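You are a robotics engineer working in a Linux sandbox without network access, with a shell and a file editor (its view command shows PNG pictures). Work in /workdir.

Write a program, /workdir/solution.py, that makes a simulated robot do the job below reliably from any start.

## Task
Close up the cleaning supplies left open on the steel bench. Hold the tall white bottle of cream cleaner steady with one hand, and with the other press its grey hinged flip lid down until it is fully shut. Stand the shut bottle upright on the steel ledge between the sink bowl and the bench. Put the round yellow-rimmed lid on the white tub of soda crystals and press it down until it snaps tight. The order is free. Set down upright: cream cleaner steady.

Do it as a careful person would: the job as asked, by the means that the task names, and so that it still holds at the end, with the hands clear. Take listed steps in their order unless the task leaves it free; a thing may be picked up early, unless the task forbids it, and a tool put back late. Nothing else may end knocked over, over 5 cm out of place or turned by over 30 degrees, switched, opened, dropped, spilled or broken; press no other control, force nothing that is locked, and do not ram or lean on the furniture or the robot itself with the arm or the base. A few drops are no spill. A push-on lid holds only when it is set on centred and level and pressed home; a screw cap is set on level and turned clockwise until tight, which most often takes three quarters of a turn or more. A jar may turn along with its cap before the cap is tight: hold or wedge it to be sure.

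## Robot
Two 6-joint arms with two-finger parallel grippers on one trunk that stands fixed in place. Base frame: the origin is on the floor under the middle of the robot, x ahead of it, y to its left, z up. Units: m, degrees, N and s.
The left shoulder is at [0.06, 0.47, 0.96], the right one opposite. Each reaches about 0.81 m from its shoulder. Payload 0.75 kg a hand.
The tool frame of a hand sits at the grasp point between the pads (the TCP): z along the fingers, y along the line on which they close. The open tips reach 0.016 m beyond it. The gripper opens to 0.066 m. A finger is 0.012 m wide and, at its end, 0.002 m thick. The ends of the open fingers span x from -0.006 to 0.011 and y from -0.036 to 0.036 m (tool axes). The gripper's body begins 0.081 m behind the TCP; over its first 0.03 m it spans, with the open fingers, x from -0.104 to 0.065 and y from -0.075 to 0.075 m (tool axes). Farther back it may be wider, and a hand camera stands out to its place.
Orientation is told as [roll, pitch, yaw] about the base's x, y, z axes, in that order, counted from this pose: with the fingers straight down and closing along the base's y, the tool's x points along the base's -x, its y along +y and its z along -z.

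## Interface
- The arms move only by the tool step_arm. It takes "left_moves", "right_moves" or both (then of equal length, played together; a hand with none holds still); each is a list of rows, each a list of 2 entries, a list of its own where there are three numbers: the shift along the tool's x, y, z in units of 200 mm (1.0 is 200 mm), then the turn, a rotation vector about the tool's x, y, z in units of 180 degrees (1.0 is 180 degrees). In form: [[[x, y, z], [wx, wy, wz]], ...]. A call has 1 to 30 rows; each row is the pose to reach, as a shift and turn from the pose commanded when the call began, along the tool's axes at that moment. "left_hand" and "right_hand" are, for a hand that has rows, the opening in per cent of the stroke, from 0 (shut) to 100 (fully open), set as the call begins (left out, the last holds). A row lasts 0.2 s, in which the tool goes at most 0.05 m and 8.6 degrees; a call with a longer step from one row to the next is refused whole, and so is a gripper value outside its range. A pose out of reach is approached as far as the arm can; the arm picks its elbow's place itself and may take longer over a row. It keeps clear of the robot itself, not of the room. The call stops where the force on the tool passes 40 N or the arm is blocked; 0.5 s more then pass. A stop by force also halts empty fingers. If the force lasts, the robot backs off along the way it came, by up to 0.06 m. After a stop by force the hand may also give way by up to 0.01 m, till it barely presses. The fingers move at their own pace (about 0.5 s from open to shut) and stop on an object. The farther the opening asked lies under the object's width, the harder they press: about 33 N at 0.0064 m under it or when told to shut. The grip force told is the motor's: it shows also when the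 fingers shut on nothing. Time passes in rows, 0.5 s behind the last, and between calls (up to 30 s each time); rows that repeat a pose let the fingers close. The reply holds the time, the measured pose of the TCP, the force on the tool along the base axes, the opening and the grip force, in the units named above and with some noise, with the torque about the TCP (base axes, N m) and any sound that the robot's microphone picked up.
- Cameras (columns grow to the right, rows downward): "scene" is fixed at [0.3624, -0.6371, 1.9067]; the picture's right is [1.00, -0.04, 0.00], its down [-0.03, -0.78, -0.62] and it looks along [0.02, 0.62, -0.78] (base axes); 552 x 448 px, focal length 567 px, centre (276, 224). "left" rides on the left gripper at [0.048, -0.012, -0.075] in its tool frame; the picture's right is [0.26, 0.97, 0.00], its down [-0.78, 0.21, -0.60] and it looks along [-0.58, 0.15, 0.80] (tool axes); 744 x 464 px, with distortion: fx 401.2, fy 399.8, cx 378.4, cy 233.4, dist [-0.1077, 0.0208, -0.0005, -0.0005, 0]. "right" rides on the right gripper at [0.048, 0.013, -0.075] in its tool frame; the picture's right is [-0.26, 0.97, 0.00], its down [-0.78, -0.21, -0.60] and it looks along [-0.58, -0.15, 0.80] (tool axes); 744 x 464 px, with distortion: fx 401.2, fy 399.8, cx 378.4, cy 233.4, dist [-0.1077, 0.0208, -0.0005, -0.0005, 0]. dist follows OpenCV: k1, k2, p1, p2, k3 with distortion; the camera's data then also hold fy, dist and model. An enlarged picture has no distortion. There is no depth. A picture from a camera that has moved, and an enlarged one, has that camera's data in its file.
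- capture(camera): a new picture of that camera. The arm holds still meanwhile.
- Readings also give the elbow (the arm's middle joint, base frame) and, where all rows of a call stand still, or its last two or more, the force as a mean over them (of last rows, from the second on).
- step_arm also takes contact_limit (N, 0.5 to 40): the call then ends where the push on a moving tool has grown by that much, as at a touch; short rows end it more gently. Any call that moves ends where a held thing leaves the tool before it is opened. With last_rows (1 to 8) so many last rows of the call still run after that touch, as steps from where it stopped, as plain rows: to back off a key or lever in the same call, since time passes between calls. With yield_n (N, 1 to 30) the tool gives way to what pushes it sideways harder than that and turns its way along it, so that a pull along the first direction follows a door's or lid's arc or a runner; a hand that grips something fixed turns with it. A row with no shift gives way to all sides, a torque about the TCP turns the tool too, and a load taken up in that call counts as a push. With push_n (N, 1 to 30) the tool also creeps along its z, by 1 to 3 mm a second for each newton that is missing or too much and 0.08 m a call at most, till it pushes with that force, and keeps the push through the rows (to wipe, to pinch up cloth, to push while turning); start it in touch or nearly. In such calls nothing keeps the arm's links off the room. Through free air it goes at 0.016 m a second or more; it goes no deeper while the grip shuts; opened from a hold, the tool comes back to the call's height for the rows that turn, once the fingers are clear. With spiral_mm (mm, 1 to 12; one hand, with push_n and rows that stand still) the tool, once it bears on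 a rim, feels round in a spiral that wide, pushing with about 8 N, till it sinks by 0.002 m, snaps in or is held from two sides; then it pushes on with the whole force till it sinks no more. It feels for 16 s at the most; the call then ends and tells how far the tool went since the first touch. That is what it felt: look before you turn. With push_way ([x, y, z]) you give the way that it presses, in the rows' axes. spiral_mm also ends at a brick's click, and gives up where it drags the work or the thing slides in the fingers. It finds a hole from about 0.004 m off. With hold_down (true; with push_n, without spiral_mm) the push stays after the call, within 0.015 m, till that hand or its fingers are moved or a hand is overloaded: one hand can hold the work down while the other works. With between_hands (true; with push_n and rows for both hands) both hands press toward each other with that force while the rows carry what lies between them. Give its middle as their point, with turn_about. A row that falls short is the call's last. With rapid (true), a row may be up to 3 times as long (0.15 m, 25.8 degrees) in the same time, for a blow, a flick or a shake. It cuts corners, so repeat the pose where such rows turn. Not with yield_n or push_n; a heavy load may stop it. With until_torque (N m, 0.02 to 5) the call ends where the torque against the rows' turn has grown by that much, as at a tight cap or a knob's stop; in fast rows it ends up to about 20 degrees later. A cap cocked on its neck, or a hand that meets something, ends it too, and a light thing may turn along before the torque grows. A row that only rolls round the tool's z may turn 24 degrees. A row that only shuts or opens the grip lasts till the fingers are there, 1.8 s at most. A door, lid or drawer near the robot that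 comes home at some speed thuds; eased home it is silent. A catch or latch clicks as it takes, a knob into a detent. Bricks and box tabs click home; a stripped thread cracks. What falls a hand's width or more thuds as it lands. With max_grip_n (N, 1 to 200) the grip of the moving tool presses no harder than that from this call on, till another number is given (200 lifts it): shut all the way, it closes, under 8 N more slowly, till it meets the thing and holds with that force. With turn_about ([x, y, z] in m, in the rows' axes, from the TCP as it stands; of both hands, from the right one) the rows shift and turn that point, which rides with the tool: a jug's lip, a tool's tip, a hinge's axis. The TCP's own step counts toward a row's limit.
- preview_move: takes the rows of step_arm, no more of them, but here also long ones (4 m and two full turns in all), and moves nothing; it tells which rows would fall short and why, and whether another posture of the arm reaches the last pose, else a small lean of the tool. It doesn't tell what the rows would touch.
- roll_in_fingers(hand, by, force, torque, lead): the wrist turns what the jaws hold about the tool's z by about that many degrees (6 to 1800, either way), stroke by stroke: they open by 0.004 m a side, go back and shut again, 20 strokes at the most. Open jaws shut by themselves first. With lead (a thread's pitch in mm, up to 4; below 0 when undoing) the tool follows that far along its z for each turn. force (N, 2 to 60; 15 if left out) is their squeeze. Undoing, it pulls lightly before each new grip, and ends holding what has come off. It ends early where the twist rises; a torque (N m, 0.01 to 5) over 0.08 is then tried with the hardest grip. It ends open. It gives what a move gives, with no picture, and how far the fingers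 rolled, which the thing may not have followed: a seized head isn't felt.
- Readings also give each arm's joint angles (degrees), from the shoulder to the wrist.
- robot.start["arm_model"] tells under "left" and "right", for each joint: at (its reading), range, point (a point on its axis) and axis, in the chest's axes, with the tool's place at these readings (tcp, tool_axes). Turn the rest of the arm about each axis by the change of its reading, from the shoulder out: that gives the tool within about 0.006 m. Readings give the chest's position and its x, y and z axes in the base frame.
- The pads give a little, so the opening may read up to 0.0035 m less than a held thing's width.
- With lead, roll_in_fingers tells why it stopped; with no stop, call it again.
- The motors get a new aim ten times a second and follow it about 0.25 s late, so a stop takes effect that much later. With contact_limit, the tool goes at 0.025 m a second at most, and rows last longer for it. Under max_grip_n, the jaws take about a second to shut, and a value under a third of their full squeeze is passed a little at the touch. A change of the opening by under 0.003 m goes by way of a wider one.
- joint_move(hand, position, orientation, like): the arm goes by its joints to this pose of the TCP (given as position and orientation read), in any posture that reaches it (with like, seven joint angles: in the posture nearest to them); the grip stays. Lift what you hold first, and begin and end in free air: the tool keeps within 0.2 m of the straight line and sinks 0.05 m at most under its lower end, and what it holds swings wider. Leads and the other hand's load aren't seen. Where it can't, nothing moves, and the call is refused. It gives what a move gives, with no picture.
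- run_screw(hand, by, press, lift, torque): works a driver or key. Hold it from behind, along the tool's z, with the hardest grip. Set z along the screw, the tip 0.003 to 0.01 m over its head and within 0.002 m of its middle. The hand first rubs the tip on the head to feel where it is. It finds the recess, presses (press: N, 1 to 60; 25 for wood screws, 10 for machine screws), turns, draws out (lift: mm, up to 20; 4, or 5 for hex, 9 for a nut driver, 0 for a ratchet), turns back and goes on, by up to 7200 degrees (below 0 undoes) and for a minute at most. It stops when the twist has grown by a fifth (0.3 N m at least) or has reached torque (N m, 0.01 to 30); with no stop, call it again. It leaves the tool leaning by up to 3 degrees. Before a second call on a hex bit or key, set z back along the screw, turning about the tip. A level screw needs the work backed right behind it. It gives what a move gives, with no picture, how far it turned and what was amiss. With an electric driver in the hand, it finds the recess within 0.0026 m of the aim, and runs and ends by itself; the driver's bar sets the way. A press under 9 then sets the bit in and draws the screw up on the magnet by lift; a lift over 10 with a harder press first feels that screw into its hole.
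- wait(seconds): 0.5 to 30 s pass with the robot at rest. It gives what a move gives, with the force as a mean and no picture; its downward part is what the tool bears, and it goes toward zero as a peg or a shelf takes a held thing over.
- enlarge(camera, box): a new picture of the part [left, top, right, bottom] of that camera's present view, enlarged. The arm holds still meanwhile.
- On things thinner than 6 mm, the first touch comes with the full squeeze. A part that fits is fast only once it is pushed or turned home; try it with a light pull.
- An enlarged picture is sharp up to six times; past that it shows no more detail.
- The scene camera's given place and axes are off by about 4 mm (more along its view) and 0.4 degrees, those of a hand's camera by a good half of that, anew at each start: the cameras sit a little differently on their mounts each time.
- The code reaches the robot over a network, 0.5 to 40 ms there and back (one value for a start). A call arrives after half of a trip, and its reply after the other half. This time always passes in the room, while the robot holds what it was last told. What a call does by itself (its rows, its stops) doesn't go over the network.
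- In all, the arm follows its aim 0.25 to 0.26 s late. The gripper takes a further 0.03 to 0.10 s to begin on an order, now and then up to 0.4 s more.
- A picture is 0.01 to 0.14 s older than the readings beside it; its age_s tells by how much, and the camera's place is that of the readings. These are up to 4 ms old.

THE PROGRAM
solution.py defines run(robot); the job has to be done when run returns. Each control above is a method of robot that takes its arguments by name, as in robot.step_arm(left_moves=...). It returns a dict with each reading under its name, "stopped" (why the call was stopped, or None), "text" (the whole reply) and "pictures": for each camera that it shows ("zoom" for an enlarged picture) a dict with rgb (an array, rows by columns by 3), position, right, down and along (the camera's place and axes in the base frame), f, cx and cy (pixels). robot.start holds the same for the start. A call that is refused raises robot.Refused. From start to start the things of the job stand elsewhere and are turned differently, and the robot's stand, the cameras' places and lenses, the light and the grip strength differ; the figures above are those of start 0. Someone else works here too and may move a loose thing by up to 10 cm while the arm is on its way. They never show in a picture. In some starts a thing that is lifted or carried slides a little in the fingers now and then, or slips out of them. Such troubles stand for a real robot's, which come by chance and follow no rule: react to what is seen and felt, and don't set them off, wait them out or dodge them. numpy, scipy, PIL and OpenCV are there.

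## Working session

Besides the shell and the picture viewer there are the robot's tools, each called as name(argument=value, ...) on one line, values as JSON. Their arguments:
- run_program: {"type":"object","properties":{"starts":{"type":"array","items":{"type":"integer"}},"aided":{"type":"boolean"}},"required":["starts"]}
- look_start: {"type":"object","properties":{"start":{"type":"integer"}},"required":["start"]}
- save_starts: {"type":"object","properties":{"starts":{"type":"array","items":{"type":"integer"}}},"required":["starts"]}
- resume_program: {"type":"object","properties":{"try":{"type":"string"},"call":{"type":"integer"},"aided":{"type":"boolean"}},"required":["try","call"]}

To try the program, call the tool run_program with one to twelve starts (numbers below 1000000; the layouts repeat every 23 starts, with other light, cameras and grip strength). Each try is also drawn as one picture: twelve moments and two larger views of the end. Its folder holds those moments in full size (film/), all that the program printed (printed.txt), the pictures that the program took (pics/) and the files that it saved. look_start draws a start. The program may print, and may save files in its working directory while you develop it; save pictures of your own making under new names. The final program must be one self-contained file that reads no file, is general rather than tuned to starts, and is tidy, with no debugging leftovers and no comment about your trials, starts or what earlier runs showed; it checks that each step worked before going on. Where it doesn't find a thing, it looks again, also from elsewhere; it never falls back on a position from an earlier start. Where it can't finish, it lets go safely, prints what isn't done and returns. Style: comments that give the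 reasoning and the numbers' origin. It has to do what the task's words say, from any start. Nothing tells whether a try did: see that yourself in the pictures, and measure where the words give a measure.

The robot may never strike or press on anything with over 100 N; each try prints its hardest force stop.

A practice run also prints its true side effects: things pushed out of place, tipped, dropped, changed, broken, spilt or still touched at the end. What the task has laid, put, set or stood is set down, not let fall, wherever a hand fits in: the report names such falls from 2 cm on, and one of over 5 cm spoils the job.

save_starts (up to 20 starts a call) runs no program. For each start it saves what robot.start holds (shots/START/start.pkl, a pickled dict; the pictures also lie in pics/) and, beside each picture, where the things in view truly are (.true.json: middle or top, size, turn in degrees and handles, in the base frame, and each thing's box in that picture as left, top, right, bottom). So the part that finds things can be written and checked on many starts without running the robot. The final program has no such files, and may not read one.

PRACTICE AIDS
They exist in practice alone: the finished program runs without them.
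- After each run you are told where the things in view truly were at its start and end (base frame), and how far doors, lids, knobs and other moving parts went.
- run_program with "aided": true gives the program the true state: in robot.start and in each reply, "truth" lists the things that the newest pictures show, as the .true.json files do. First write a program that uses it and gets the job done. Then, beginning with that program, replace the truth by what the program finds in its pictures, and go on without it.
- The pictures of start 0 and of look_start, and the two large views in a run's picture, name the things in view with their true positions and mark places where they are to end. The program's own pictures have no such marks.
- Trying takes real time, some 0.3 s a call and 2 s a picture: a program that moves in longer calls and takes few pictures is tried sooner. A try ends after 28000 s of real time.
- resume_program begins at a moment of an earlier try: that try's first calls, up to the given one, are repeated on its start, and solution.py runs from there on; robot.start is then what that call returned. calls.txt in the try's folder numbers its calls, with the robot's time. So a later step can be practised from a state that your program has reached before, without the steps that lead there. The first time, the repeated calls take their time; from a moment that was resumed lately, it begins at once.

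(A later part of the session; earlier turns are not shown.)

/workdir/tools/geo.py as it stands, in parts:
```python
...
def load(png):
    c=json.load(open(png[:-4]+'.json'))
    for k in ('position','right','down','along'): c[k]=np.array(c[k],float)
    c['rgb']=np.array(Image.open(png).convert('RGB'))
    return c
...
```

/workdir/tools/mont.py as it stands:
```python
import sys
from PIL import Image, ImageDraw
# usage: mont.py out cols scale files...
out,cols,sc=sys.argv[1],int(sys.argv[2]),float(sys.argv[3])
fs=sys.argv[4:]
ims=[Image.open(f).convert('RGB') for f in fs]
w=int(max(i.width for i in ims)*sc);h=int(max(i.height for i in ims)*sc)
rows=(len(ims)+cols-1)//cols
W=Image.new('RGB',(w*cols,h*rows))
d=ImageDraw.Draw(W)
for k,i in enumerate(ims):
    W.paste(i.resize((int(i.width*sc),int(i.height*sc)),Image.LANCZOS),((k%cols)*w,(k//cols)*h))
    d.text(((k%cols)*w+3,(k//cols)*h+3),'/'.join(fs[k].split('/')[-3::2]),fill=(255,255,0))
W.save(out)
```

```bash
mkdir -p /workdir/src; cd /workdir; cat > src/a_head.py <<'E'
import cv2
import numpy as np
from scipy import ndimage
from scipy.optimize import least_squares
from scipy.spatial.transform import Rotation

UP = np.array([0.0, 0.0, 1.0])


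class Trouble(Exception):
    """A step could not be done; the text says which and why."""


def unit(v):
    v = np.asarray(v, float)
    return v / np.linalg.norm(v, axis=-1, keepdims=True)


def turn(vector):
    return Rotation.from_rotvec(vector).as_matrix()


def turn_of(matrix):
    return Rotation.from_matrix(matrix).as_rotvec()


def heading(angle):
    return np.array([np.cos(angle), np.sin(angle), 0.0])


def bearing(v):
    return float(np.arctan2(v[1], v[0]))


def wrap(angle):
    return (angle + np.pi) % (2 * np.pi) - np.pi


def levelled(normal):
    """The least turn that takes the base's z onto this normal."""
    axis = np.cross(UP, normal)
    size = np.linalg.norm(axis)
    return turn(axis / size * np.arctan2(size, normal[2])) if size > 1e-9 else np.eye(3)


E
cat > src/b_arm.py <<'E'
# ---------------------------------------------------------------- arms

# Link lengths as robot.start["arm_model"] gives them; they reproduce the readings to 0.3 mm.
SHOULDER = {"left": np.array([0.06, 0.47, 0.96]), "right": np.array([0.06, -0.47, 0.96])}
UPPER_ARM = np.array([0.05955, 0.0, 0.3])
FOREARM = 0.3
HAND = 0.1997
FLANGE_TO_TOOL = np.array([[0.0, 0.0, 1.0], [0.0, 1.0, 0.0], [-1.0, 0.0, 0.0]])
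FINGERS_DOWN = np.diag([-1.0, 1.0, -1.0])
JOINT_RANGE = np.radians([[-170, 170], [-100, 67], [5, 175], [-170, 170], [-101, 122], [-170, 170]])
TIP = 0.016                                         # fingertips beyond the TCP
STROKE = 0.066

# Friction keeps each joint short of its command: by this much after a move in the positive and
# in the negative sense (measured; the shoulder lags most when it lifts). Each arm refines these.
LAG = np.radians([[0.2, 0.2, 0.25, 0.2, 0.2, 0.2], [-0.2, -1.6, -0.75, -0.2, -0.3, -0.2]])


def tool_axes(azimuth, dip, roll=0.0):
    """Fingers along the azimuth and `dip` below level; with no roll the camera is underneath."""
    return (turn([0, 0, azimuth]) @ turn([0, dip - np.pi / 2, 0]) @ FINGERS_DOWN
            @ turn([0, 0, roll]))


def forward(side, q):
    upper = turn([0, 0, q[0]]) @ turn([0, q[1], 0])
    fore = upper @ turn([0, q[2] - np.pi / 2, 0])
    flange = fore @ turn([q[3], 0, 0]) @ turn([0, q[4], 0]) @ turn([q[5], 0, 0])
    tcp = SHOULDER[side] + upper @ UPPER_ARM + FOREARM * fore[:, 0] + HAND * flange[:, 0]
    return tcp, flange @ FLANGE_TO_TOOL


def inverse(side, p, axes, like=np.zeros(6)):
    """Elbow-up joint angles with the wrist posture nearest to `like`; None if out of reach."""
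    flange = axes @ FLANGE_TO_TOOL.T
    wrist = p - HAND * flange[:, 0] - SHOULDER[side]
    span, upper = np.linalg.norm(wrist), np.linalg.norm(UPPER_ARM)
    if not 0.05 < span < upper + FOREARM:
        return None
    rise = np.arcsin(wrist[2] / span)
    at_shoulder = np.arccos((upper ** 2 + span ** 2 - FOREARM ** 2) / (2 * upper * span))
    at_wrist = np.arccos((FOREARM ** 2 + span ** 2 - upper ** 2) / (2 * FOREARM * span))
    q0 = bearing(wrist)
    q1 = np.arctan2(UPPER_ARM[2], UPPER_ARM[0]) - rise - at_shoulder
    q2 = at_wrist - rise - q1 + np.pi / 2
    m = (turn([0, 0, q0]) @ turn([0, q1 + q2 - np.pi / 2, 0])).T @ flange
    q3, q4, q5 = np.arctan2(m[1, 0], -m[2, 0]), np.arccos(min(m[0, 0], 1)), np.arctan2(m[0, 1], m[0, 2])
    postures = (np.array([q0, q1, q2, q3, q4, q5]),
                np.array([q0, q1, q2, wrap(q3 + np.pi), -q4, wrap(q5 + np.pi)]))
    return min(postures, key=lambda q: np.abs(q - like).sum())


def between(a, b, share):
    return a[0] + share * (b[0] - a[0]), a[1] @ turn(share * turn_of(a[1].T @ b[1]))


def gap(a, b):
    return np.linalg.norm(b[0] - a[0]), np.linalg.norm(turn_of(a[1].T @ b[1]))


class Arm:
    """One arm: its readings, the pose last commanded, and moves that allow for joint friction."""

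    def __init__(self, robot, side):
        self.robot, self.side = robot, side
        self.lag = LAG.copy()
        self.lead = np.zeros(6)                     # how far the command is ahead of each joint
        self.mount = np.zeros(3)                    # camera's shift on its mount, tool axes
        self.read(robot.start)
        self.command = self.pose

    def read(self, reply):
        side = self.side
        self.p = np.array(reply[side + "_position"])
        self.axes = Rotation.from_euler("xyz", reply[side + "_orientation"], degrees=True).as_matrix() @ FINGERS_DOWN
        self.pose = (self.p, self.axes)
        self.force = np.array(reply[side + "_contact_force"])
        self.width = reply[side + "_grip_width"]
        self.squeeze = reply[side + "_grip_force"]
        self.stopped, self.text = reply["stopped"], reply["text"]
        told = np.radians(np.delete(reply[side + "_joint angles"], 2))
        if side == "left":                          # its yaw and roll joints are mirrored
            told *= [-1, 1, 1, -1, 1, -1]
        # The pose is told more finely than the joint angles are.
        q = inverse(side, self.p, self.axes, told)
        self.q = q if q is not None and np.abs(q - told).max() < 0.01 else told

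    def reaches(self, p, axes):
        q = inverse(self.side, p, axes, self.q)
        return q is not None and bool(np.all((q > JOINT_RANGE[:, 0]) & (q < JOINT_RANGE[:, 1])))

    def plan(self, poses, speed):
        """Commands, one a row, that take the tool along straight lines through these poses."""
        way = [self.pose] + list(poses)
        rows = [max(d / (0.2 * speed), a / min(0.11, 1.2 * speed), 1e-6)
                for d, a in map(gap, way[:-1], way[1:])]
        marks = np.r_[0, np.cumsum(rows)]
        count = int(np.ceil(marks[-1])) + (2 if marks[-1] > 2 else 0)
        steps = np.minimum(1, np.minimum(np.arange(1, count + 1), np.arange(count, 0, -1)) / 3)
        commands, q, lead, moved = [], self.q, self.lead.copy(), np.zeros(6)
        for mark in np.cumsum(steps) / steps.sum() * marks[-1]:
            k = min(np.searchsorted(marks, mark) - 1, len(rows) - 1)
            q_next = inverse(self.side, *between(way[k], way[k + 1], (mark - marks[k]) / rows[k]), q)
            if q_next is None:
                raise Trouble(f"the {self.side} arm cannot reach {np.round(way[k + 1][0], 3)}")
            change = wrap(q_next - q)
            moved = np.where(moved * change > 0, moved + change, change)
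            lead = np.where(moved > 4e-4, self.lag[0], np.where(moved < -4e-4, self.lag[1], lead))
            q = q_next
            commands.append(forward(self.side, q + lead))
        return commands, q, lead, moved

    def send(self, commands, opening=None, **options):
        """Plays commanded poses. Returns False if the robot stopped the move."""
        poses = []
        for pose in commands:
            last = poses[-1] if poses else self.command
            d, a = gap(last, pose)
            parts = int(max(d / 0.048, a / 0.145)) + 1
            poses += [between(last, pose, (k + 1) / parts) for k in range(parts)]
        if opening is not None:
            options[self.side + "_hand"] = float(np.clip(100 * opening / STROKE, 0, 100))
        calls = (len(poses) + 29) // 30
        for call in range(calls):
            part = poses[call * len(poses) // calls:(call + 1) * len(poses) // calls]
            p, axes = self.command
            options[self.side + "_moves"] = [[(axes.T @ (to - p) / 0.2).tolist(),
                                              (turn_of(axes.T @ turned) / np.pi).tolist()]
                                             for to, turned in part]
            self.read(self.robot.step_arm(**options))
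            if self.stopped:
                self.command, self.lead = self.pose, np.zeros(6)
                return False
            self.command = part[-1]
        return True

    def follow(self, poses, speed=0.15, opening=None, free=True, **options):
        """Moves through poses. In free air, the miss at the end corrects the lag figures."""
        commands, q, self.lead, moved = self.plan(poses, speed)
        before = self.q
        if not self.send(commands, opening, **options):
            return False
        if free:
            miss = np.clip(wrap(q - self.q), -0.015, 0.015)
            for j in np.flatnonzero(np.abs(moved) > 4e-4):
                sense = int(moved[j] < 0)
                if abs(q[4]) > 0.3 or j not in (3, 5):      # a straight wrist mixes its two rolls
                    self.lag[sense, j] += miss[j]
                    self.lag[1 - sense, j] += 0.4 * miss[j] * (abs(self.q[j] - before[j]) > 0.003)
            self.lag = np.clip(self.lag, LAG - 0.03, LAG + 0.015)
        self.lead = self.lead + wrap(q - self.q)
        return True

    def move(self, p, axes=None, speed=0.15, opening=None, within=None):
        """Goes straight to a pose; with `within` (m), corrects till it is that near."""
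        goal = (np.array(p, float), self.axes if axes is None else axes)
        for _ in range(4):
            if not self.follow([goal], speed, opening):
                raise Trouble(f"the {self.side} arm was stopped: {self.stopped}")
            if within is None or np.linalg.norm(goal[0] - self.p) < within:
                break

    def grip(self, opening, rows=2, **options):
        self.send([self.command] * rows, opening, **options)

    def swing(self, p, axes):
        """A move by the joints; after it the commanded pose is known exactly."""
        angles = Rotation.from_matrix(axes @ FINGERS_DOWN).as_euler("xyz", degrees=True)
        q = np.degrees(inverse(self.side, np.array(p), axes, self.q))
        if self.side == "left":
            q *= [-1, 1, 1, -1, 1, -1]
        self.read(self.robot.joint_move(hand=self.side, position=[float(x) for x in p],
                                        orientation=angles.tolist(), like=np.insert(q, 2, 0).tolist()))
        self.command = (np.array(p, float), axes)
        self.lead = wrap(inverse(self.side, *self.command, self.q) - self.q)

    def look(self):
        view = View(self.robot.capture(camera=self.side)["pictures"][self.side])
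        view.eye = view.eye + self.axes @ self.mount
        return view


E
cat > src/c_view.py <<'E'
# ---------------------------------------------------------------- pictures

class View:
    """A picture with its camera: from points to pixels and from pixels to rays."""

    def __init__(self, picture):
        self.rgb = np.asarray(picture["rgb"], np.float32)
        self.eye = np.array(picture["position"], float)
        self.axes = np.array([picture["right"], picture["down"], picture["along"]], float).T
        self.focal = np.array([picture["f"], picture.get("fy") or picture["f"]], float)
        self.centre = np.array([picture["cx"], picture["cy"]], float) - 0.5
        dist = picture.get("dist")
        self.dist = np.zeros(5) if dist is None else np.array(dist, float)
        self.size = np.array(self.rgb.shape[1::-1])

    def bend(self, xy):
        k1, k2, p1, p2, k3 = self.dist
        x, y = xy[..., 0], xy[..., 1]
        r2 = np.minimum(x * x + y * y, 3.0)
        scale = 1 + r2 * (k1 + r2 * (k2 + r2 * k3))
        return np.stack([x * scale + 2 * p1 * x * y + p2 * (r2 + 2 * x * x),
                         y * scale + p1 * (r2 + 2 * y * y) + 2 * p2 * x * y], -1)

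    def pixels(self, points):
        local = (np.asarray(points) - self.eye) @ self.axes
        return self.bend(local[..., :2] / np.maximum(local[..., 2:], 1e-3)) * self.focal + self.centre

    def rays(self, pixels):
        bent = (np.asarray(pixels, float) - self.centre) / self.focal
        xy = bent.copy()
        for _ in range(12 if self.dist.any() else 0):
            xy += bent - self.bend(xy)
        return np.concatenate([xy, np.ones_like(xy[..., :1])], -1) @ self.axes.T

    def on_plane(self, pixels, point, normal=UP):
        rays = self.rays(pixels)
        return self.eye + rays * (((point - self.eye) @ normal) / (rays @ normal))[..., None]

    def inside(self, pixels, margin=1):
        return np.all((pixels >= margin) & (pixels <= self.size - 1 - margin), -1)


def sample(image, pixels):
    """The image's values at pixels given as an array of any shape."""
    flat = np.asarray(pixels, np.float32).reshape(-1, 2)
    count = len(flat)
    flat = np.concatenate([flat, np.zeros((-count % 256, 2), np.float32)]).reshape(-1, 256, 2)
    values = cv2.remap(image, flat[..., 0], flat[..., 1], cv2.INTER_LINEAR, borderMode=cv2.BORDER_REPLICATE)
    return values.reshape(-1, *image.shape[2:])[:count].reshape(pixels.shape[:-1] + image.shape[2:])


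def ring(centre, radius, angles, normal=UP):
    axes = levelled(normal)
    spokes = np.cos(angles)[:, None] * axes[:, 0] + np.sin(angles)[:, None] * axes[:, 1]
    return centre + np.multiply.outer(radius, spokes)


# The three edges that outline an open finger's end in its own camera, for the finger on +y
# (tool axes, m; fitted to the hand pictures): the tip, the far inner edge, the near outer edge.
FINGER_EDGES = np.array([[[-0.0015, 0.0330, 0.0161], [0.0081, 0.0330, 0.0161]],
                         [[-0.0015, 0.0330, 0.0161], [-0.0142, 0.0365, -0.0199]],
                         [[0.0081, 0.0359, 0.0161], [0.0124, 0.0443, -0.0045]]])


def mount_shift(view, p, axes):
    """Where the camera truly sits on its hand, from the outline of the open fingers.

    Returns the shift from its told place (tool axes), or None if the fingers don't stand out."""
    edges = np.concatenate([FINGER_EDGES, FINGER_EDGES * [1, -1, 1]])
    shares = np.linspace(0.12, 0.88, 14)[:, None]
    points = edges[:, None, 0] + shares * (edges[:, 1] - edges[:, 0])[:, None]
    light = cv2.GaussianBlur(np.log(view.rgb.mean(2) + 8), (0, 0), 0.8)

    def seen(points, shift):
        return view.pixels(p + (points - shift) @ axes.T)

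    pixels = seen(points, 0)
    along = unit(pixels[:, -1] - pixels[:, 0])
    out = np.stack([-along[:, 1], along[:, 0]], 1)
    middles = np.repeat(seen(np.array([[0.002, 0.037, 0.003], [0.002, -0.037, 0.003]]), 0), 3, 0)
    out = (out * np.sign(np.sum(out * (pixels[:, 7] - middles), 1))[:, None])[:, None]
    # The mounts are off by about 2 mm: search three times that.
    grid = np.mgrid[-6:6.1:0.5, -5:5.1:0.5, -8:8.1:2].reshape(3, -1).T / 1000
    pixels = seen(points[:, ::2], grid[:, None, None])
    step = sample(light, pixels + 2 * out) - sample(light, pixels - 2 * out)
    shift = grid[np.argmax(np.clip(step, -0.1, 0.25).sum((1, 2)))]
    offsets = np.arange(-4, 4.01, 0.25)
    for _ in range(2):
        pixels = seen(points, shift)
        across = sample(view.rgb.mean(2), pixels[:, :, None] + offsets[:, None] * out[:, None])
        slope = ndimage.gaussian_filter1d(across, 3, axis=2, order=1)
        found = pixels + offsets[slope.argmax(2)][..., None] * out
        good = slope.max(2) > 0.7
        if good[:3].sum() < 20 or good[3:].sum() < 20:
            return None
        fit = least_squares(lambda mm: np.r_[np.sum((seen(points, mm / 1000) - found) * out, 2)[good], 0.3 * mm],
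                            shift * 1000, loss="cauchy", f_scale=0.7)
        shift = fit.x / 1000
    return shift if np.median(np.abs(fit.fun[:-3])) < 0.6 else None


E
cat > src/d_lid.py <<'E'
# ---------------------------------------------------------------- the tub's lid in pictures

LID_RADIUS = 0.059
BAND_RADII = (0.0494, 0.0430)                       # the label's blue band, outside and inside


def lid_colours(view):
    red, green, blue = np.moveaxis(view.rgb, 2, 0)
    yellow = (red > 1.7 * blue + 15) & (green > 1.35 * blue + 10) & (red > 0.95 * green) & (green > 0.55 * red)
    navy = (blue > 1.4 * red + 10) & (blue > 1.15 * green)
    return yellow, navy


def band_edges(view, centre, normal, reach):
    """Pixels on the outer and the inner edge of the blue band, near where a pose puts them."""
    angles = np.linspace(0, 2 * np.pi, 120, endpoint=False)
    edges = []
    for radius, outward in zip(BAND_RADII, (1, -1)):
        pixels = view.pixels(ring(centre, radius + outward * np.linspace(-reach, reach, 31), angles, normal))
        colour = sample(view.rgb, pixels)
        dark, bright = colour[:4].mean(0), colour[-4:].mean(0)
        good = (view.inside(pixels).all(0) & (dark[:, 2] > 1.15 * dark[:, 0] + 5)
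                & (bright[:, 0] > 1.4 * dark[:, 0] + 15))
        rise = np.maximum(bright[:, 0] - dark[:, 0], 1)
        at = np.clip(np.sum(np.clip((bright[:, 0] - colour[..., 0]) / rise, 0, 1), 0) - 0.5, 0, 29.99)
        k, spoke = at.astype(int), np.arange(len(angles))
        edge = pixels[k, spoke] + (at - k)[:, None] * (pixels[k + 1, spoke] - pixels[k, spoke])
        edges.append(edge[good])
    return edges


def fit_rings(view, edges, radii, centre, normal, spread, noise):
    """The pose of concentric circles from edge pixels; `spread` (rad) is the doubt in `normal`."""
    rays = view.rays(np.concatenate(edges))
    radius = np.concatenate([np.full(len(e), r) for e, r in zip(edges, radii)])
    axes = levelled(normal)

    def pose(x):
        return centre + x[:3] / 1000, unit(normal + (x[3] * axes[:, 0] + x[4] * axes[:, 1]) / 100)

    def misfit(x):
        middle, n = pose(x)
        spokes = view.eye + rays * (((middle - view.eye) @ n) / (rays @ n))[:, None] - middle
        return np.r_[(np.linalg.norm(spokes, axis=1) - radius) / noise, x[3:] / 100 / spread]

    fit = least_squares(misfit, np.zeros(5), loss="soft_l1")
    return (*pose(fit.x), np.abs(fit.fun[:-2]) * noise)


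def find_lid(view, height, normal=UP, spread=0.1):
    """Middle and normal of the lid's label, or None. `height` is only a first guess at its z."""
    yellow, navy = lid_colours(view)
    border = navy & ndimage.binary_dilation(yellow, iterations=3)
    groups, count = ndimage.label(ndimage.binary_dilation(border, iterations=3))
    sizes = np.bincount(groups[border], minlength=count + 1)
    best = None
    for group in np.argsort(-sizes)[:3]:
        if sizes[group] < 40:
            break
        pixels = np.argwhere(border & (groups == group))[:, ::-1].astype(float)
        pixels = pixels[::len(pixels) // 200 + 1]
        flat = view.on_plane(pixels, height * UP)
        a, b, c = np.linalg.lstsq(np.c_[2 * flat[:, :2], np.ones(len(flat))], np.sum(flat[:, :2] ** 2, 1), rcond=None)[0]
        size = np.sqrt(max(c + a * a + b * b, 1e-6)) / BAND_RADII[0]
        if not 0.4 < size < 2.5:
            continue
        centre = view.eye + (np.array([a, b, height]) - view.eye) / size
        centre, tilted, _ = fit_rings(view, [pixels], [BAND_RADII[0] - 0.0005], centre, normal, spread / 4, 0.001)
        for reach in (0.003, 0.0025, 0.0022):
            edges = band_edges(view, centre, tilted, reach)
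            if min(map(len, edges)) < 25:
                break
            centre, tilted, miss = fit_rings(view, edges, BAND_RADII, centre, tilted, spread, 0.0002)
        else:
            fitting = int(np.sum(miss < 0.0004))
            if fitting > 60 and (best is None or fitting > best[2]):
                best = (centre, tilted, fitting)
    return best


E
cat > src/x_dbg.py <<'E'
np.set_printoptions(precision=4,suppress=True,linewidth=200)
import pickle
def say(a,tag=''):
    print(tag,a.side,'p',a.p,'cmd-p',np.round((a.command[0]-a.p)*1000,1),'F',a.force,'w',a.width,a.squeeze,'q',np.round(np.degrees(a.q),1),a.stopped or '',[l for l in a.text.split('\n') if 'sound' in l or 'hear' in l])
def truth(reply): return {t['name']:t for t in reply.get('truth',[])}
def tell(robot,name,cam='scene'):
    t=truth(robot.capture(camera=cam)).get(name,{}); print('   TRUE',name,{k:v for k,v in t.items() if k not in('name','size','shut_open','moves')}); return t
def zoom_at(robot,p,w=46):
    v=View(robot.start['pictures']['scene']); u=np.clip(v.pixels(p),[w,w],[552-w,448-w])
    return robot.enlarge(camera='scene',box=[int(u[0]-w),int(u[1]-w),int(u[0]+w),int(u[1]+w)])
D=np.radians
E
cat > /tmp/body.py <<'E'
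def run(robot):
    T=truth(robot.start); L=np.array(T['lid']['centre'])
    a=Arm(robot,'right')
    az=bearing(L-SHOULDER['right']); u=heading(az)
    a.swing(L-0.08*u+[0,0,0.1],tool_axes(az,D(90))); say(a,'swing'); print(np.degrees(a.lead))
    v=a.look(); a.mount=mount_shift(v,a.p,a.axes); print('mount',a.mount)
    c,n,k=find_lid(a.look(),0.895); print(c,n,k)
    # pinch the rim on the side away from the tub (toward -y), fingers closing radially
    G=levelled(n); side=G@heading(az-np.pi/2)
    R=G@tool_axes(az,D(90))
    def tcp(c,h): return c+0.056*side+(h+TIP)*n-0.0033*R[:,0]
    a.move(tcp(c,0.02),R,opening=0.03,within=0.001); say(a,'above')
    r=find_lid(a.look(),0.895,n); print(r); c=r[0]
    a.move(tcp(c,0.008),R,within=0.001); say(a,'near')
    r=find_lid(a.look(),0.895,n); print(r); c=r[0]
    for h in (0.004,0.002,0,-0.002,-0.004,-0.006):
        a.follow([(tcp(c,h),R)],0.02,free=False); say(a,'h %.3f'%h); print('   tip h',(a.p-c)@n-TIP)
    r=find_lid(a.look(),0.895,n); print(r, (a.p-r[0])@n-TIP)
    a.grip(0,4); say(a,'shut'); a.look(); tell(robot,'lid')
    a.follow([(a.p+0.015*n,R)],0.02); say(a,'lift'); print(find_lid(a.look(),0.9,n)); tell(robot,'lid')
    a.follow([(a.p+0.015*n,R)],0.02); say(a,'lift'); print(find_lid(a.look(),0.9,n)); tell(robot,'lid')
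    zoom_at(robot,L)
E
cat > build.sh <<'E'
#!/bin/bash
# build.sh [body]  -> solution.py
cd /workdir
if [ -n "$1" ]; then cat src/[a-w]_*.py src/x_dbg.py $1 > solution.py; else cat src/[a-w]_*.py src/z_*.py > solution.py; fi
python -m py_compile solution.py
E
chmod +x build.sh; ./build.sh /tmp/body.py
cat > /tmp/a.py <<'E'
import sys,time; sys.path.insert(0,'/workdir'); sys.path.insert(0,'/workdir/tools')
from solution import *
import geo
for s in range(4):
    st=pickle.load(open(f'/workdir/shots/{s}/start.pkl','rb'))
    class R: start=st
    for h in('right','left'):
        a=Arm(R,h); t=time.time(); print(h,mount_shift(View(st['pictures'][h]),a.p,a.axes),time.time()-t)
for n in ('003','007','009','012','014','016','020'):
    t=time.time(); print(find_lid(View(geo.load(f'/workdir/runs/005_start0/pics/{n}_right.png')),0.895),time.time()-t)
E
python /tmp/a.py
```

```text
right [-0.0006 -0.0007  0.0033] 0.8332228660583496
left [ 0.0046  0.0015 -0.0071] 0.11686563491821289
right [ 0.0007 -0.0013 -0.0003] 0.14594697952270508
left [ 0.0005  0.0005 -0.0018] 0.15608501434326172
right [ 0.0016 -0.0005  0.0002] 0.17754364013671875
left [-0.0014  0.0006  0.0044] 0.14096403121948242
right [ 0.0043  0.0024 -0.0024] 0.16835737228393555
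left [ 0.0021 -0.0014 -0.0046] 0.1469590663909912
(array([ 0.4705, -0.2639,  0.8968]), array([ 0.0205, -0.0509,  0.9985]), 179) 0.1089637279510498
(array([ 0.4679, -0.2727,  0.8921]), array([ 0.0349, -0.0446,  0.9984]), 240) 0.08732962608337402
(array([ 0.4681, -0.2777,  0.894 ]), array([ 0.044 , -0.041 ,  0.9982]), 240) 0.10960268974304199
(array([ 0.4688, -0.2797,  0.895 ]), array([ 0.0326, -0.0439,  0.9985]), 225) 0.11149215698242188
(array([ 0.4693, -0.2841,  0.895 ]), array([ 0.03  , -0.0411,  0.9987]), 240) 0.12727761268615723
(array([ 0.4719, -0.2895,  0.894 ]), array([ 0.028 , -0.0344,  0.999 ]), 218) 0.16284990310668945
(array([ 0.4655, -0.2772,  0.8936]), array([ 0.0451, -0.0394,  0.9982]), 240) 0.11246728897094727
```

run_program(starts=[0], aided=true)

```text
start 0: the program crashed; ended at 14 s after 17 calls; force stops 0; side effects: tub with lid/cap is still touched; picture: runs/007_start0/film.png
truly, at the start (base frame, m): cream cleaner bottle middle [0.472, -0.05, 1.036], turned -175.0 degrees; cream cleaner flip lid middle [0.48, -0.059, 1.193], turned to 50.0 degrees (shut 0.0, open 165.0); sink ledge top [0.69, 0.245, 0.88], turned -90.0 degrees; soda crystals tub middle [0.53, -0.15, 0.942], turned -90.0 degrees; lid middle [0.47, -0.28, 0.893], turned -90.0 degrees; teaspoon middle [0.63, -0.585, 0.895], turned -88.0 degrees
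truly, at the end (base frame, m): cream cleaner bottle middle [0.472, -0.05, 1.036], turned -175.0 degrees; cream cleaner flip lid middle [0.48, -0.059, 1.193], turned to 50.0 degrees (shut 0.0, open 165.0); sink ledge top [0.69, 0.245, 0.88], turned -90.0 degrees; soda crystals tub middle [0.53, -0.15, 0.942], turned -90.0 degrees; lid middle [0.47, -0.28, 0.893], turned -90.0 degrees; spoon middle [0.63, -0.13, 0.897], turned -86.0 degrees; dish brush middle [0.678, -0.48, 0.908], turned 86.0 degrees; ramekin middle [0.745, -0.25, 0.935], turned -90.0 degrees; dish rack middle [0.825, -0.11, 0.951], turned -90.0 degrees; mug middle [0.745, 0.01, 0.959], turned 60.0 degrees
truly, parts that move: cream cleaner flip lid turns from 0 (shut) to 165 (open) degrees: 50 at the start, 50 to 50 on the way, 50 at the end; glasswasher start button slides from 0 (shut) to 2 (open) mm: -0 at the start, -0 to -0 on the way, -0 at the end
swing right p [ 0.3974 -0.3158  0.9936] cmd-p [ 0.   2.2 -0.6] F [1.2 0.  5.7] w 0.0661 0.0 q [24.6  3.6 98.4 -0.  78.2 -0. ]  []
[ 0.3021  0.064   0.0359  0.0001 -0.2998  0.0383]
mount [-0.0011 -0.0011  0.0028]
[ 0.4679 -0.2783  0.8916] [ 0.0382 -0.0417  0.9984] 240
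above right p [ 0.497  -0.3292  0.924 ] cmd-p [ 4.5  0.5 23.3] F [ 1.8  1.4 -6.6] w 0.0301 0.0 q [16.6 24.  82.8  2.9 74.6 -9.1]  []
(array([ 0.4708, -0.2786,  0.8994]), array([ 0.0286, -0.0357,  0.999 ]), 66)
near right p [ 0.4986 -0.3288  0.9201] cmd-p [3.1 0.2 3.9] F [-13.   -3.8   0.4] w 0.0301 0.0 q [16.6 24.5 82.7  3.1 74.2 -9.2]  []
(array([ 0.4699, -0.2787,  0.8962]), array([ 0.0385, -0.0342,  0.9987]), 61)
h 0.004 right p [ 0.4965 -0.3288  0.9141] cmd-p [-0.7  1.4 -0.9] F [ 7.3  0.  12.8] w 0.0301 0.0 q [16.6 24.8 83.5  3.1 73.5 -9.2]  []
   tip h 0.004938483220183833
h 0.002 right p [ 0.4966 -0.3288  0.9139] cmd-p [-0.8  1.3 -2.7] F [ 7.5  0.1 16.9] w 0.03 0.0 q [16.7 24.7 83.6  3.  73.3 -9.1]  []
   tip h 0.004742624212765029
h 0.000 right p [ 0.4966 -0.3289  0.9139] cmd-p [-0.9  1.5 -4.7] F [ 8.1  0.6 18.7] w 0.0301 0.1 q [16.6 24.5 83.9  3.1 72.9 -9.2]  []
   tip h 0.004746791867339929
h -0.002 right p [ 0.4966 -0.3289  0.9139] cmd-p [-1.   1.7 -6.7] F [ 7.1  0.4 20.8] w 0.0301 0.0 q [16.6 24.5 84.   3.1 72.8 -9.2]  []
   tip h 0.004746791867339929
h -0.004 right p [ 0.4967 -0.3288  0.9139] cmd-p [-1.2  1.6 -8.7] F [ 5.8 -1.3 22.1] w 0.03 0.2 q [16.7 24.4 84.2  3.  72.5 -9.2]  []
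   tip h 0.004746445252526536
h -0.006 right p [ 0.4966 -0.3288  0.9139] cmd-p [ -1.2   1.8 -10.7] F [ 4.8  0.  23.3] w 0.03 0.0 q [16.6 24.1 84.6  3.1 71.9 -9.2]  []
   tip h 0.004742624212765029
Traceback (most recent call last):
  File "solution.py", line 437, in run
    r=find_lid(a.look(),0.895,n); print(r, (a.p-r[0])@n-TIP)
                                                ~^^^
TypeError: 'NoneType' object is not subscriptable
```

```bash
cd /workdir; python tools/mont.py view/a.png 2 0.9 $(ls runs/007_start0/pics/*.png | tail -n 2)
```

```text
(no output)
```

View /workdir/view/a.png

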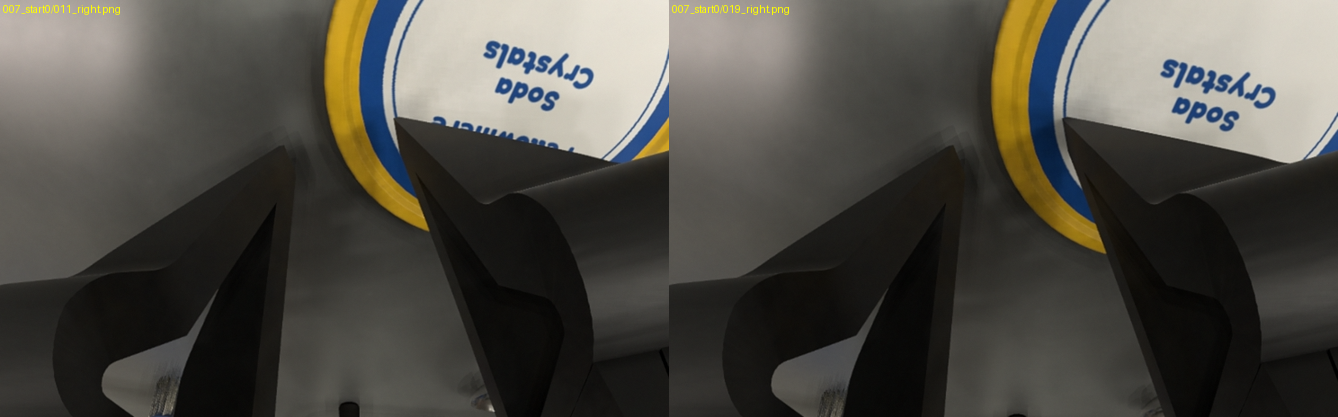

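```bash
cd /workdir; cat > /tmp/body.py <<'E'
def run(robot):
    T=truth(robot.start); L=np.array(T['lid']['centre'])
    a=Arm(robot,'right')
    az=bearing(L-SHOULDER['right']); u=heading(az)
    a.swing(L-0.08*u+[0,0,0.1],tool_axes(az,D(90)))
    v=a.look(); a.mount=mount_shift(v,a.p,a.axes); print('mount',a.mount)
    c,n,k=find_lid(a.look(),0.895); print(c,n,k)
    G=levelled(n); side=G@heading(az-np.pi/2)
    R=G@tool_axes(az,D(90))
    def tcp(r,h): return c+r*side+(h+TIP)*n-0.0033*R[:,0]
    for r in (0.0,0.03,0.048,0.056,0.07):
        a.move(tcp(r,0.025),R,opening=0.0)
        a.move(tcp(r,0.015),R,speed=0.03)
        a.follow([(tcp(r,-0.008),R)],0.02,free=False); say(a,'r %.3f'%r); print('   tip h %.4f r %.4f'%((a.p-c)@n-TIP,(a.p-c)@side))
        if r==0: print(find_lid(a.look(),0.895,n))
        a.follow([(tcp(r,0.025),R)],0.05)
    a.move(tcp(0.056,0.025),R,opening=0.016)
    a.move(tcp(0.056,0.013),R,speed=0.03,within=0.001)
    a.follow([(tcp(0.056,0.003),R)],0.02,free=False); say(a,'down'); a.look()
    a.grip(0,4); say(a,'shut'); a.look(); tell(robot,'lid')
    a.follow([(a.p+0.015*n,R)],0.02); say(a,'lift'); print(find_lid(a.look(),0.9,n)); tell(robot,'lid')
    a.follow([(a.p+0.015*n,R)],0.02); say(a,'lift'); print(find_lid(a.look(),0.9,n)); tell(robot,'lid')
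    zoom_at(robot,L)
E
./build.sh /tmp/body.py
```

```text
(no output)
```

run_program(starts=[0], aided=true)

```text
start 0: the program ran to its end; ended at 40 s after 41 calls; force stops 0; side effects: none; picture: runs/008_start0/film.png
truly, at the start (base frame, m): cream cleaner bottle middle [0.472, -0.05, 1.036], turned -175.0 degrees; cream cleaner flip lid middle [0.48, -0.059, 1.193], turned to 50.0 degrees (shut 0.0, open 165.0); sink ledge top [0.69, 0.245, 0.88], turned -90.0 degrees; soda crystals tub middle [0.53, -0.15, 0.942], turned -90.0 degrees; lid middle [0.47, -0.28, 0.893], turned -90.0 degrees; teaspoon middle [0.63, -0.585, 0.895], turned -88.0 degrees
truly, at the end (base frame, m): cream cleaner bottle middle [0.472, -0.05, 1.036], turned -175.0 degrees; cream cleaner flip lid middle [0.48, -0.059, 1.193], turned to 50.0 degrees (shut 0.0, open 165.0); sink ledge top [0.69, 0.245, 0.88], turned -90.0 degrees; soda crystals tub middle [0.53, -0.15, 0.942], turned -90.0 degrees; lid middle [0.474, -0.279, 0.893], turned -90.0 degrees; spoon middle [0.63, -0.13, 0.897], turned -86.0 degrees; dish brush middle [0.678, -0.48, 0.908], turned 86.0 degrees; ramekin middle [0.745, -0.25, 0.935], turned -90.0 degrees; dish rack middle [0.825, -0.11, 0.951], turned -90.0 degrees; mug middle [0.745, 0.01, 0.959], turned 60.0 degrees
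truly, parts that move: cream cleaner flip lid turns from 0 (shut) to 165 (open) degrees: 50 at the start, 50 to 50 on the way, 50 at the end; glasswasher start button slides from 0 (shut) to 2 (open) mm: -0 at the start, -0 to -0 on the way, -0 at the end
mount [-0.0011 -0.001   0.0029]
[ 0.4679 -0.2782  0.8915] [ 0.038  -0.0416  0.9984] 240
r 0.000 right p [ 0.4722 -0.2767  0.9147] cmd-p [ -0.3   0.  -14.7] F [ 2.2  0.8 27.9] w 0.0001 23.4 q [23.8 23.  86.2  3.2 70.9 -2.2]  []
   tip h 0.0073 r -0.0008
(array([ 0.4718, -0.2801,  0.8951]), array([ 0.0446, -0.0394,  0.9982]), 104)
r 0.030 right p [ 0.485  -0.3056  0.9141] cmd-p [ -1.7   2.1 -15. ] F [ 2.  -2.  29.1] w 0.0001 23.9 q [20.  23.3 85.9  2.7 71.2 -5.9]  []
   tip h 0.0084 r 0.0308
r 0.048 right p [ 0.4925 -0.3213  0.9141] cmd-p [ -0.1  -0.1 -16. ] F [ 1.5  0.2 30.9] w 0.0001 23.7 q [17.7 23.4 85.6  3.  71.  -8.2]  []
   tip h 0.0093 r 0.0482
r 0.056 right p [ 0.4961 -0.3291  0.9138] cmd-p [ -0.8   1.8 -16.3] F [ 2.6 -1.4 31.8] w 0.0001 23.9 q [16.7 23.4 85.8  3.  70.6 -9.4]  []
   tip h 0.0095 r 0.0568
r 0.070 right p [ 0.5015 -0.3416  0.9045] cmd-p [-0.2  1.3 -7.6] F [ 4.9  0.3 21.5] w 0.0001 23.3 q [ 15.   24.9  85.2   3.   70.6 -10.8]  []
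   tip h 0.0009 r 0.0709
down right p [ 0.4962 -0.3284  0.9141] cmd-p [-1.1  1.7 -6.9] F [ 6.9  0.6 20.4] w 0.0159 0.0 q [16.7 24.  84.7  3.2 72.  -9.1]  []
shut right p [ 0.4965 -0.3275  0.9144] cmd-p [-1.4  0.8 -7.2] F [ 0.6 -0.9 17.1] w 0.0 26.1 q [16.7 24.1 84.6  3.3 71.9 -9.1]  []
   TRUE lid {'centre': [0.474, -0.279, 0.893], 'yaw': -90.0, 'tilt': 0, 'foot_top_z': [0.888, 0.898]}
lift right p [ 0.4972 -0.3267  0.9316] cmd-p [ 3.   1.3 21.4] F [-1.3 -1.3 -7.1] w 0.0 25.8 q [16.9 23.5 82.   3.  75.5 -9. ]  []
(array([ 0.4742, -0.2767,  0.8979]), array([ 0.0332, -0.0486,  0.9983]), 86)
   TRUE lid {'centre': [0.474, -0.279, 0.893], 'yaw': -90.0, 'tilt': 0, 'foot_top_z': [0.888, 0.897]}
lift right p [ 0.4978 -0.3275  0.9431] cmd-p [ 2.5  0.3 24.9] F [ 1.4  1.  -9.2] w 0.0 25.7 q [16.8 23.2 80.2  3.  77.9 -8.8]  []
(array([ 0.4738, -0.276 ,  0.8975]), array([ 0.0344, -0.0512,  0.9981]), 103)
   TRUE lid {'centre': [0.474, -0.279, 0.893], 'yaw': -90.0, 'tilt': 0, 'foot_top_z': [0.888, 0.897]}
```

```bash
cd /workdir
cat > /tmp/a.py <<'E'
import sys; sys.path.insert(0,'/workdir')
from solution import *
np.set_printoptions(precision=0)
for x,y in ((.235,-.28),(.235,-.23),(.235,-.33),(.285,-.33),(.335,-.33),(.335,-.23)):
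  for az in (-30,-15,0,20):
    s=''
    for dip in (10,25):
      R=tool_axes(D(az),D(dip),D(-90)); 
      q=inverse('right',np.array([x,y,.893]),R,D([30,0,120,90,90,0]))
      w=np.array([x,y,.893])-HAND*R[:,2]-SHOULDER['right']
      s+=f'  dip{dip} {None if q is None else np.degrees(q)} r={np.hypot(*w[:2]):.2f}'
    print(x,y,az,s)
print(np.round(R*100))
E
python /tmp/a.py
```

```text
0.235 -0.28 -30   dip10 [ 89.  25. 134. -59.  91.  72.] r=0.29  dip25 [ 86.  14. 136. -55.  81.  63.] r=0.28
0.235 -0.28 -15   dip10 [ 94.  21. 144. -70.  85.  76.] r=0.24  dip25 [ 90.   9. 145. -66.  74.  64.] r=0.24
0.235 -0.28 0   dip10 [ 97.  19. 154. -82.  81.  83.] r=0.19  dip25 [ 92.   4. 155. -79.  68.  66.] r=0.19
0.235 -0.28 20   dip10 [ 95.  18. 167.  74. -81. -85.] r=0.12  dip25 [  88.   -4.  167.   77.  -60. -109.] r=0.13
0.235 -0.23 -30   dip10 [ 89.  29. 123. -60.  94.  66.] r=0.34  dip25 [ 87.  20. 125. -54.  84.  59.] r=0.33
0.235 -0.23 -15   dip10 [ 93.  25. 133. -70.  87.  69.] r=0.29  dip25 [ 90.  15. 135. -65.  76.  59.] r=0.29
0.235 -0.23 0   dip10 [ 95.  21. 144. -82.  82.  75.] r=0.24  dip25 [ 91.   9. 144. -77.  68.  62.] r=0.24
0.235 -0.23 20   dip10 [ 93.  18. 157.  74. -79. -94.] r=0.17  dip25 [  88.    2.  157.   79.  -59. -113.] r=0.18
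0.235 -0.33 -30   dip10 [ 89.  21. 144. -60.  87.  77.] r=0.24  dip25 [ 85.   8. 146. -57.  78.  67.] r=0.23
0.235 -0.33 -15   dip10 [ 94.  19. 154. -69.  83.  83.] r=0.19  dip25 [ 90.   3. 155. -67.  72.  68.] r=0.19
0.235 -0.33 0   dip10 [ 99.  18. 163.  99. -80. -89.] r=0.14  dip25 [ 92.  -3. 164. -79.  67.  70.] r=0.14
0.235 -0.33 20   dip10 [ 98.  24. 176.  75. -85. -70.] r=0.07  dip25 [  86.  -12.  176.   74.  -60. -107.] r=0.08
0.285 -0.33 -30   dip10 [ 77.  22. 143. -71.  85.  75.] r=0.24  dip25 [ 74.   9. 144. -67.  73.  63.] r=0.24
0.285 -0.33 -15   dip10 [ 80.  19. 153. -84.  81.  82.] r=0.19  dip25 [ 75.   4. 154. -80.  67.  66.] r=0.19
0.285 -0.33 0   dip10 [ 79.  18. 163.  78. -80. -89.] r=0.14  dip25 [  73.   -2.  163.   82.  -61. -110.] r=0.15
0.285 -0.33 20   dip10 [ 61.  22. 174.  40. -93. -79.] r=0.08  dip25 [  55.   -9.  173.   41.  -52. -102.] r=0.10
0.335 -0.33 -30   dip10 [ 66.  23. 140. -81.  82.  73.] r=0.26  dip25 [ 63.  11. 140. -75.  69.  60.] r=0.26
0.335 -0.33 -15   dip10 [  66.   19.  150.   83.  -79. -100.] r=0.21  dip25 [  62.    6.  150.   89.  -62. -116.] r=0.21
0.335 -0.33 0   dip10 [ 61.  18. 160.  61. -79. -92.] r=0.16  dip25 [  56.    1.  159.   66.  -55. -110.] r=0.17
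0.335 -0.33 20   dip10 [ 39.  19. 168.  19. -87. -88.] r=0.12  dip25 [ 37.  -4. 166.  20. -48. -97.] r=0.13
0.335 -0.23 -30   dip10 [ 73.  31. 119. -74.  88.  61.] r=0.35  dip25 [ 70.  22. 120. -67.  76.  52.] r=0.35
0.335 -0.23 -15   dip10 [ 74.  26. 131. -87.  80.  66.] r=0.30  dip25 [ 71.  17. 131. -79.  67.  54.] r=0.30
0.335 -0.23 0   dip10 [  72.   22.  142. -105.   75.   74.] r=0.25  dip25 [  69.   11.  141.   84.  -58. -121.] r=0.26
0.335 -0.23 20   dip10 [ 62.  19. 153.  44. -74. -96.] r=0.19  dip25 [  59.    5.  151.   51.  -48. -110.] r=0.21
[[ 34. -40.  85.]
 [-94. -14.  31.]
 [ -0. -91. -42.]]
```

```bash
cd /workdir; cat > /tmp/body.py <<'E'
def run(robot):
    T=truth(robot.start); L=np.array(T['lid']['centre']); edge=L[0]-0.125
    a=Arm(robot,'right')
    az=bearing(L-SHOULDER['right']); u=heading(az)
    a.swing(L-0.08*u+[0,0,0.1],tool_axes(az,D(90)))
    v=a.look(); a.mount=mount_shift(v,a.p,a.axes); print('mount',a.mount)
    c,n,k=find_lid(a.look(),0.895); print(c,n,k)
    R=tool_axes(az,D(80))
    def tcp(p): return p-TIP*R[:,2]-0.0033*R[:,0]
    top=np.array([c[0],c[1],0.898])
    a.move(tcp(top+0.025*UP),R,opening=0.0)
    a.move(tcp(top+0.006*UP),R,speed=0.03,within=0.002)
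    a.follow([(tcp(top-0.003*UP),R)],0.02,free=False); say(a,'press')
    goal=top.copy(); goal[0]=edge+0.059-0.032
    a.follow([(tcp(goal-0.003*UP),R)],0.05,free=False); say(a,'drag'); tell(robot,'lid')
    a.follow([(a.p+0.04*UP,R)],0.05)
    a.move(goal-0.08*u+[0,0,0.1],tool_axes(az,D(90)),opening=0.066)
    c,n,k=find_lid(a.look(),0.895); print(c,n,k); tell(robot,'lid')
    R=tool_axes(D(-15),D(10),D(-90)); f=heading(D(-15))
    a.move(c-0.10*f+0.12*UP,R); say(a,'turned'); print(find_lid(a.look(),0.895))
    a.move(c-0.10*f+0.06*UP,R); say(a,'turned'); print(find_lid(a.look(),0.895))
    r=robot.preview_move(right_moves=[[(R.T@(-0.06*UP)/0.2).tolist(),[0,0,0]]]); print(r['text'])
    a.move(c-0.10*f+0.03*UP,R,opening=0.04); say(a,'low'); print(find_lid(a.look(),0.895))
    a.move(c-0.10*f+0.0*UP,R); say(a,'low'); print(find_lid(a.look(),0.895))
    robot.capture(camera='scene')
E
./build.sh /tmp/body.py
```

```text
(no output)
```

run_program(starts=[1], aided=true)

```text
start 1: the program ran to its end; ended at 21 s after 22 calls; force stops 0; side effects: none; picture: runs/009_start1/film.png
truly, at the start (base frame, m): cream cleaner bottle middle [0.36, 0.032, 1.036], turned 147.0 degrees; cream cleaner flip lid middle [0.361, 0.02, 1.193], turned to 50.0 degrees (shut 0.0, open 165.0); sink ledge top [0.59, 0.245, 0.88], turned -90.0 degrees; soda crystals tub middle [0.389, -0.103, 0.942], turned 105.0 degrees; lid middle [0.37, -0.28, 0.893], turned -90.0 degrees; dish brush middle [0.578, -0.48, 0.908], turned 86.0 degrees; teaspoon middle [0.53, -0.585, 0.895], turned -88.0 degrees
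truly, at the end (base frame, m): cream cleaner bottle middle [0.36, 0.032, 1.036], turned 147.0 degrees; cream cleaner flip lid middle [0.361, 0.02, 1.193], turned to 50.0 degrees (shut 0.0, open 165.0); sink ledge top [0.59, 0.245, 0.88], turned -90.0 degrees; soda crystals tub middle [0.389, -0.103, 0.942], turned 105.0 degrees; lid middle [0.284, -0.279, 0.893], turned -91.0 degrees; spoon middle [0.53, -0.13, 0.897], turned -86.0 degrees; dish brush middle [0.578, -0.48, 0.908], turned 86.0 degrees
truly, parts that move: cream cleaner flip lid turns from 0 (shut) to 165 (open) degrees: 50 at the start, 50 to 50 on the way, 50 at the end; glasswasher start button slides from 0 (shut) to 2 (open) mm: -0 at the start, -0 to -0 on the way, -0 at the end
mount [ 0.001  -0.0015 -0.0006]
[ 0.375  -0.2847  0.8914] [-0.0085  0.0371  0.9993] 240
press right p [ 0.3761 -0.2848  0.9141] cmd-p [-0.2 -0.2 -3.9] F [ 1.9  2.6 16.8] w 0.0 26.0 q [ 30.3   1.8 117.6   0.1  50.2  -1. ]  []
drag right p [ 0.2746 -0.2844  0.915 ] cmd-p [-3.1 -0.1  3.1] F [9.5 6.7 1.5] w 0.0 25.9 q [ 42.4 -13.3 134.3  -2.9  48.1  12.7]  []
   TRUE lid {'centre': [0.285, -0.279, 0.893], 'yaw': -91.0, 'tilt': 0, 'foot_top_z': [0.888, 0.898]}
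[ 0.2919 -0.2835  0.8922] [-0.016   0.0338  0.9993] 240
   TRUE lid {'centre': [0.284, -0.279, 0.893], 'yaw': -91.0, 'tilt': 0, 'foot_top_z': [0.888, 0.897]}
turned right p [ 0.1943 -0.258   1.011 ] cmd-p [-0.4 -0.3  1.4] F [0.6 3.6 5. ] w 0.0661 0.0 q [101.9  -0.3 135.7 -63.3 100.6  50.3]  []
(array([ 0.291 , -0.2684,  0.9044]), array([-0.0215, -0.0179,  0.9996]), 85)
turned right p [ 0.1942 -0.2574  0.9517] cmd-p [ 2.  -1.1 -1.4] F [-1.2  4.8  5.1] w 0.0661 0.0 q [102.   10.5 138.3 -61.8  94.4  62.5]  []
(array([ 0.2912, -0.2667,  0.902 ]), array([-0.0239, -0.0129,  0.9996]), 170)
right hand would fall short: row 1 (row 1: the arm would meet the robot's body; short by 0.009 m and 0.0 degrees; no clear posture reaches the last pose from here; it does with the tool turned by [1.0, 11.0, -10.0] degrees about the base axes)
low right p [ 0.1952 -0.2583  0.9204] cmd-p [ 2.1 -0.7  0.4] F [-1.1  2.4  5. ] w 0.0401 0.1 q [101.7  17.4 138.5 -61.5  91.5  68.2]  []
None
low right p [ 0.1955 -0.2565  0.8981] cmd-p [ 1.1  4.7 -5. ] F [  1.2 -10.2   6.8] w 0.0401 0.1 q [101.6  22.  138.  -61.6  89.   72.4]  []
None
```

```bash
cd /workdir; python tools/mont.py view/a.png 3 0.85 $(ls runs/009_start1/pics/*.png | tail -n 6)
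```

```text
(no output)
```

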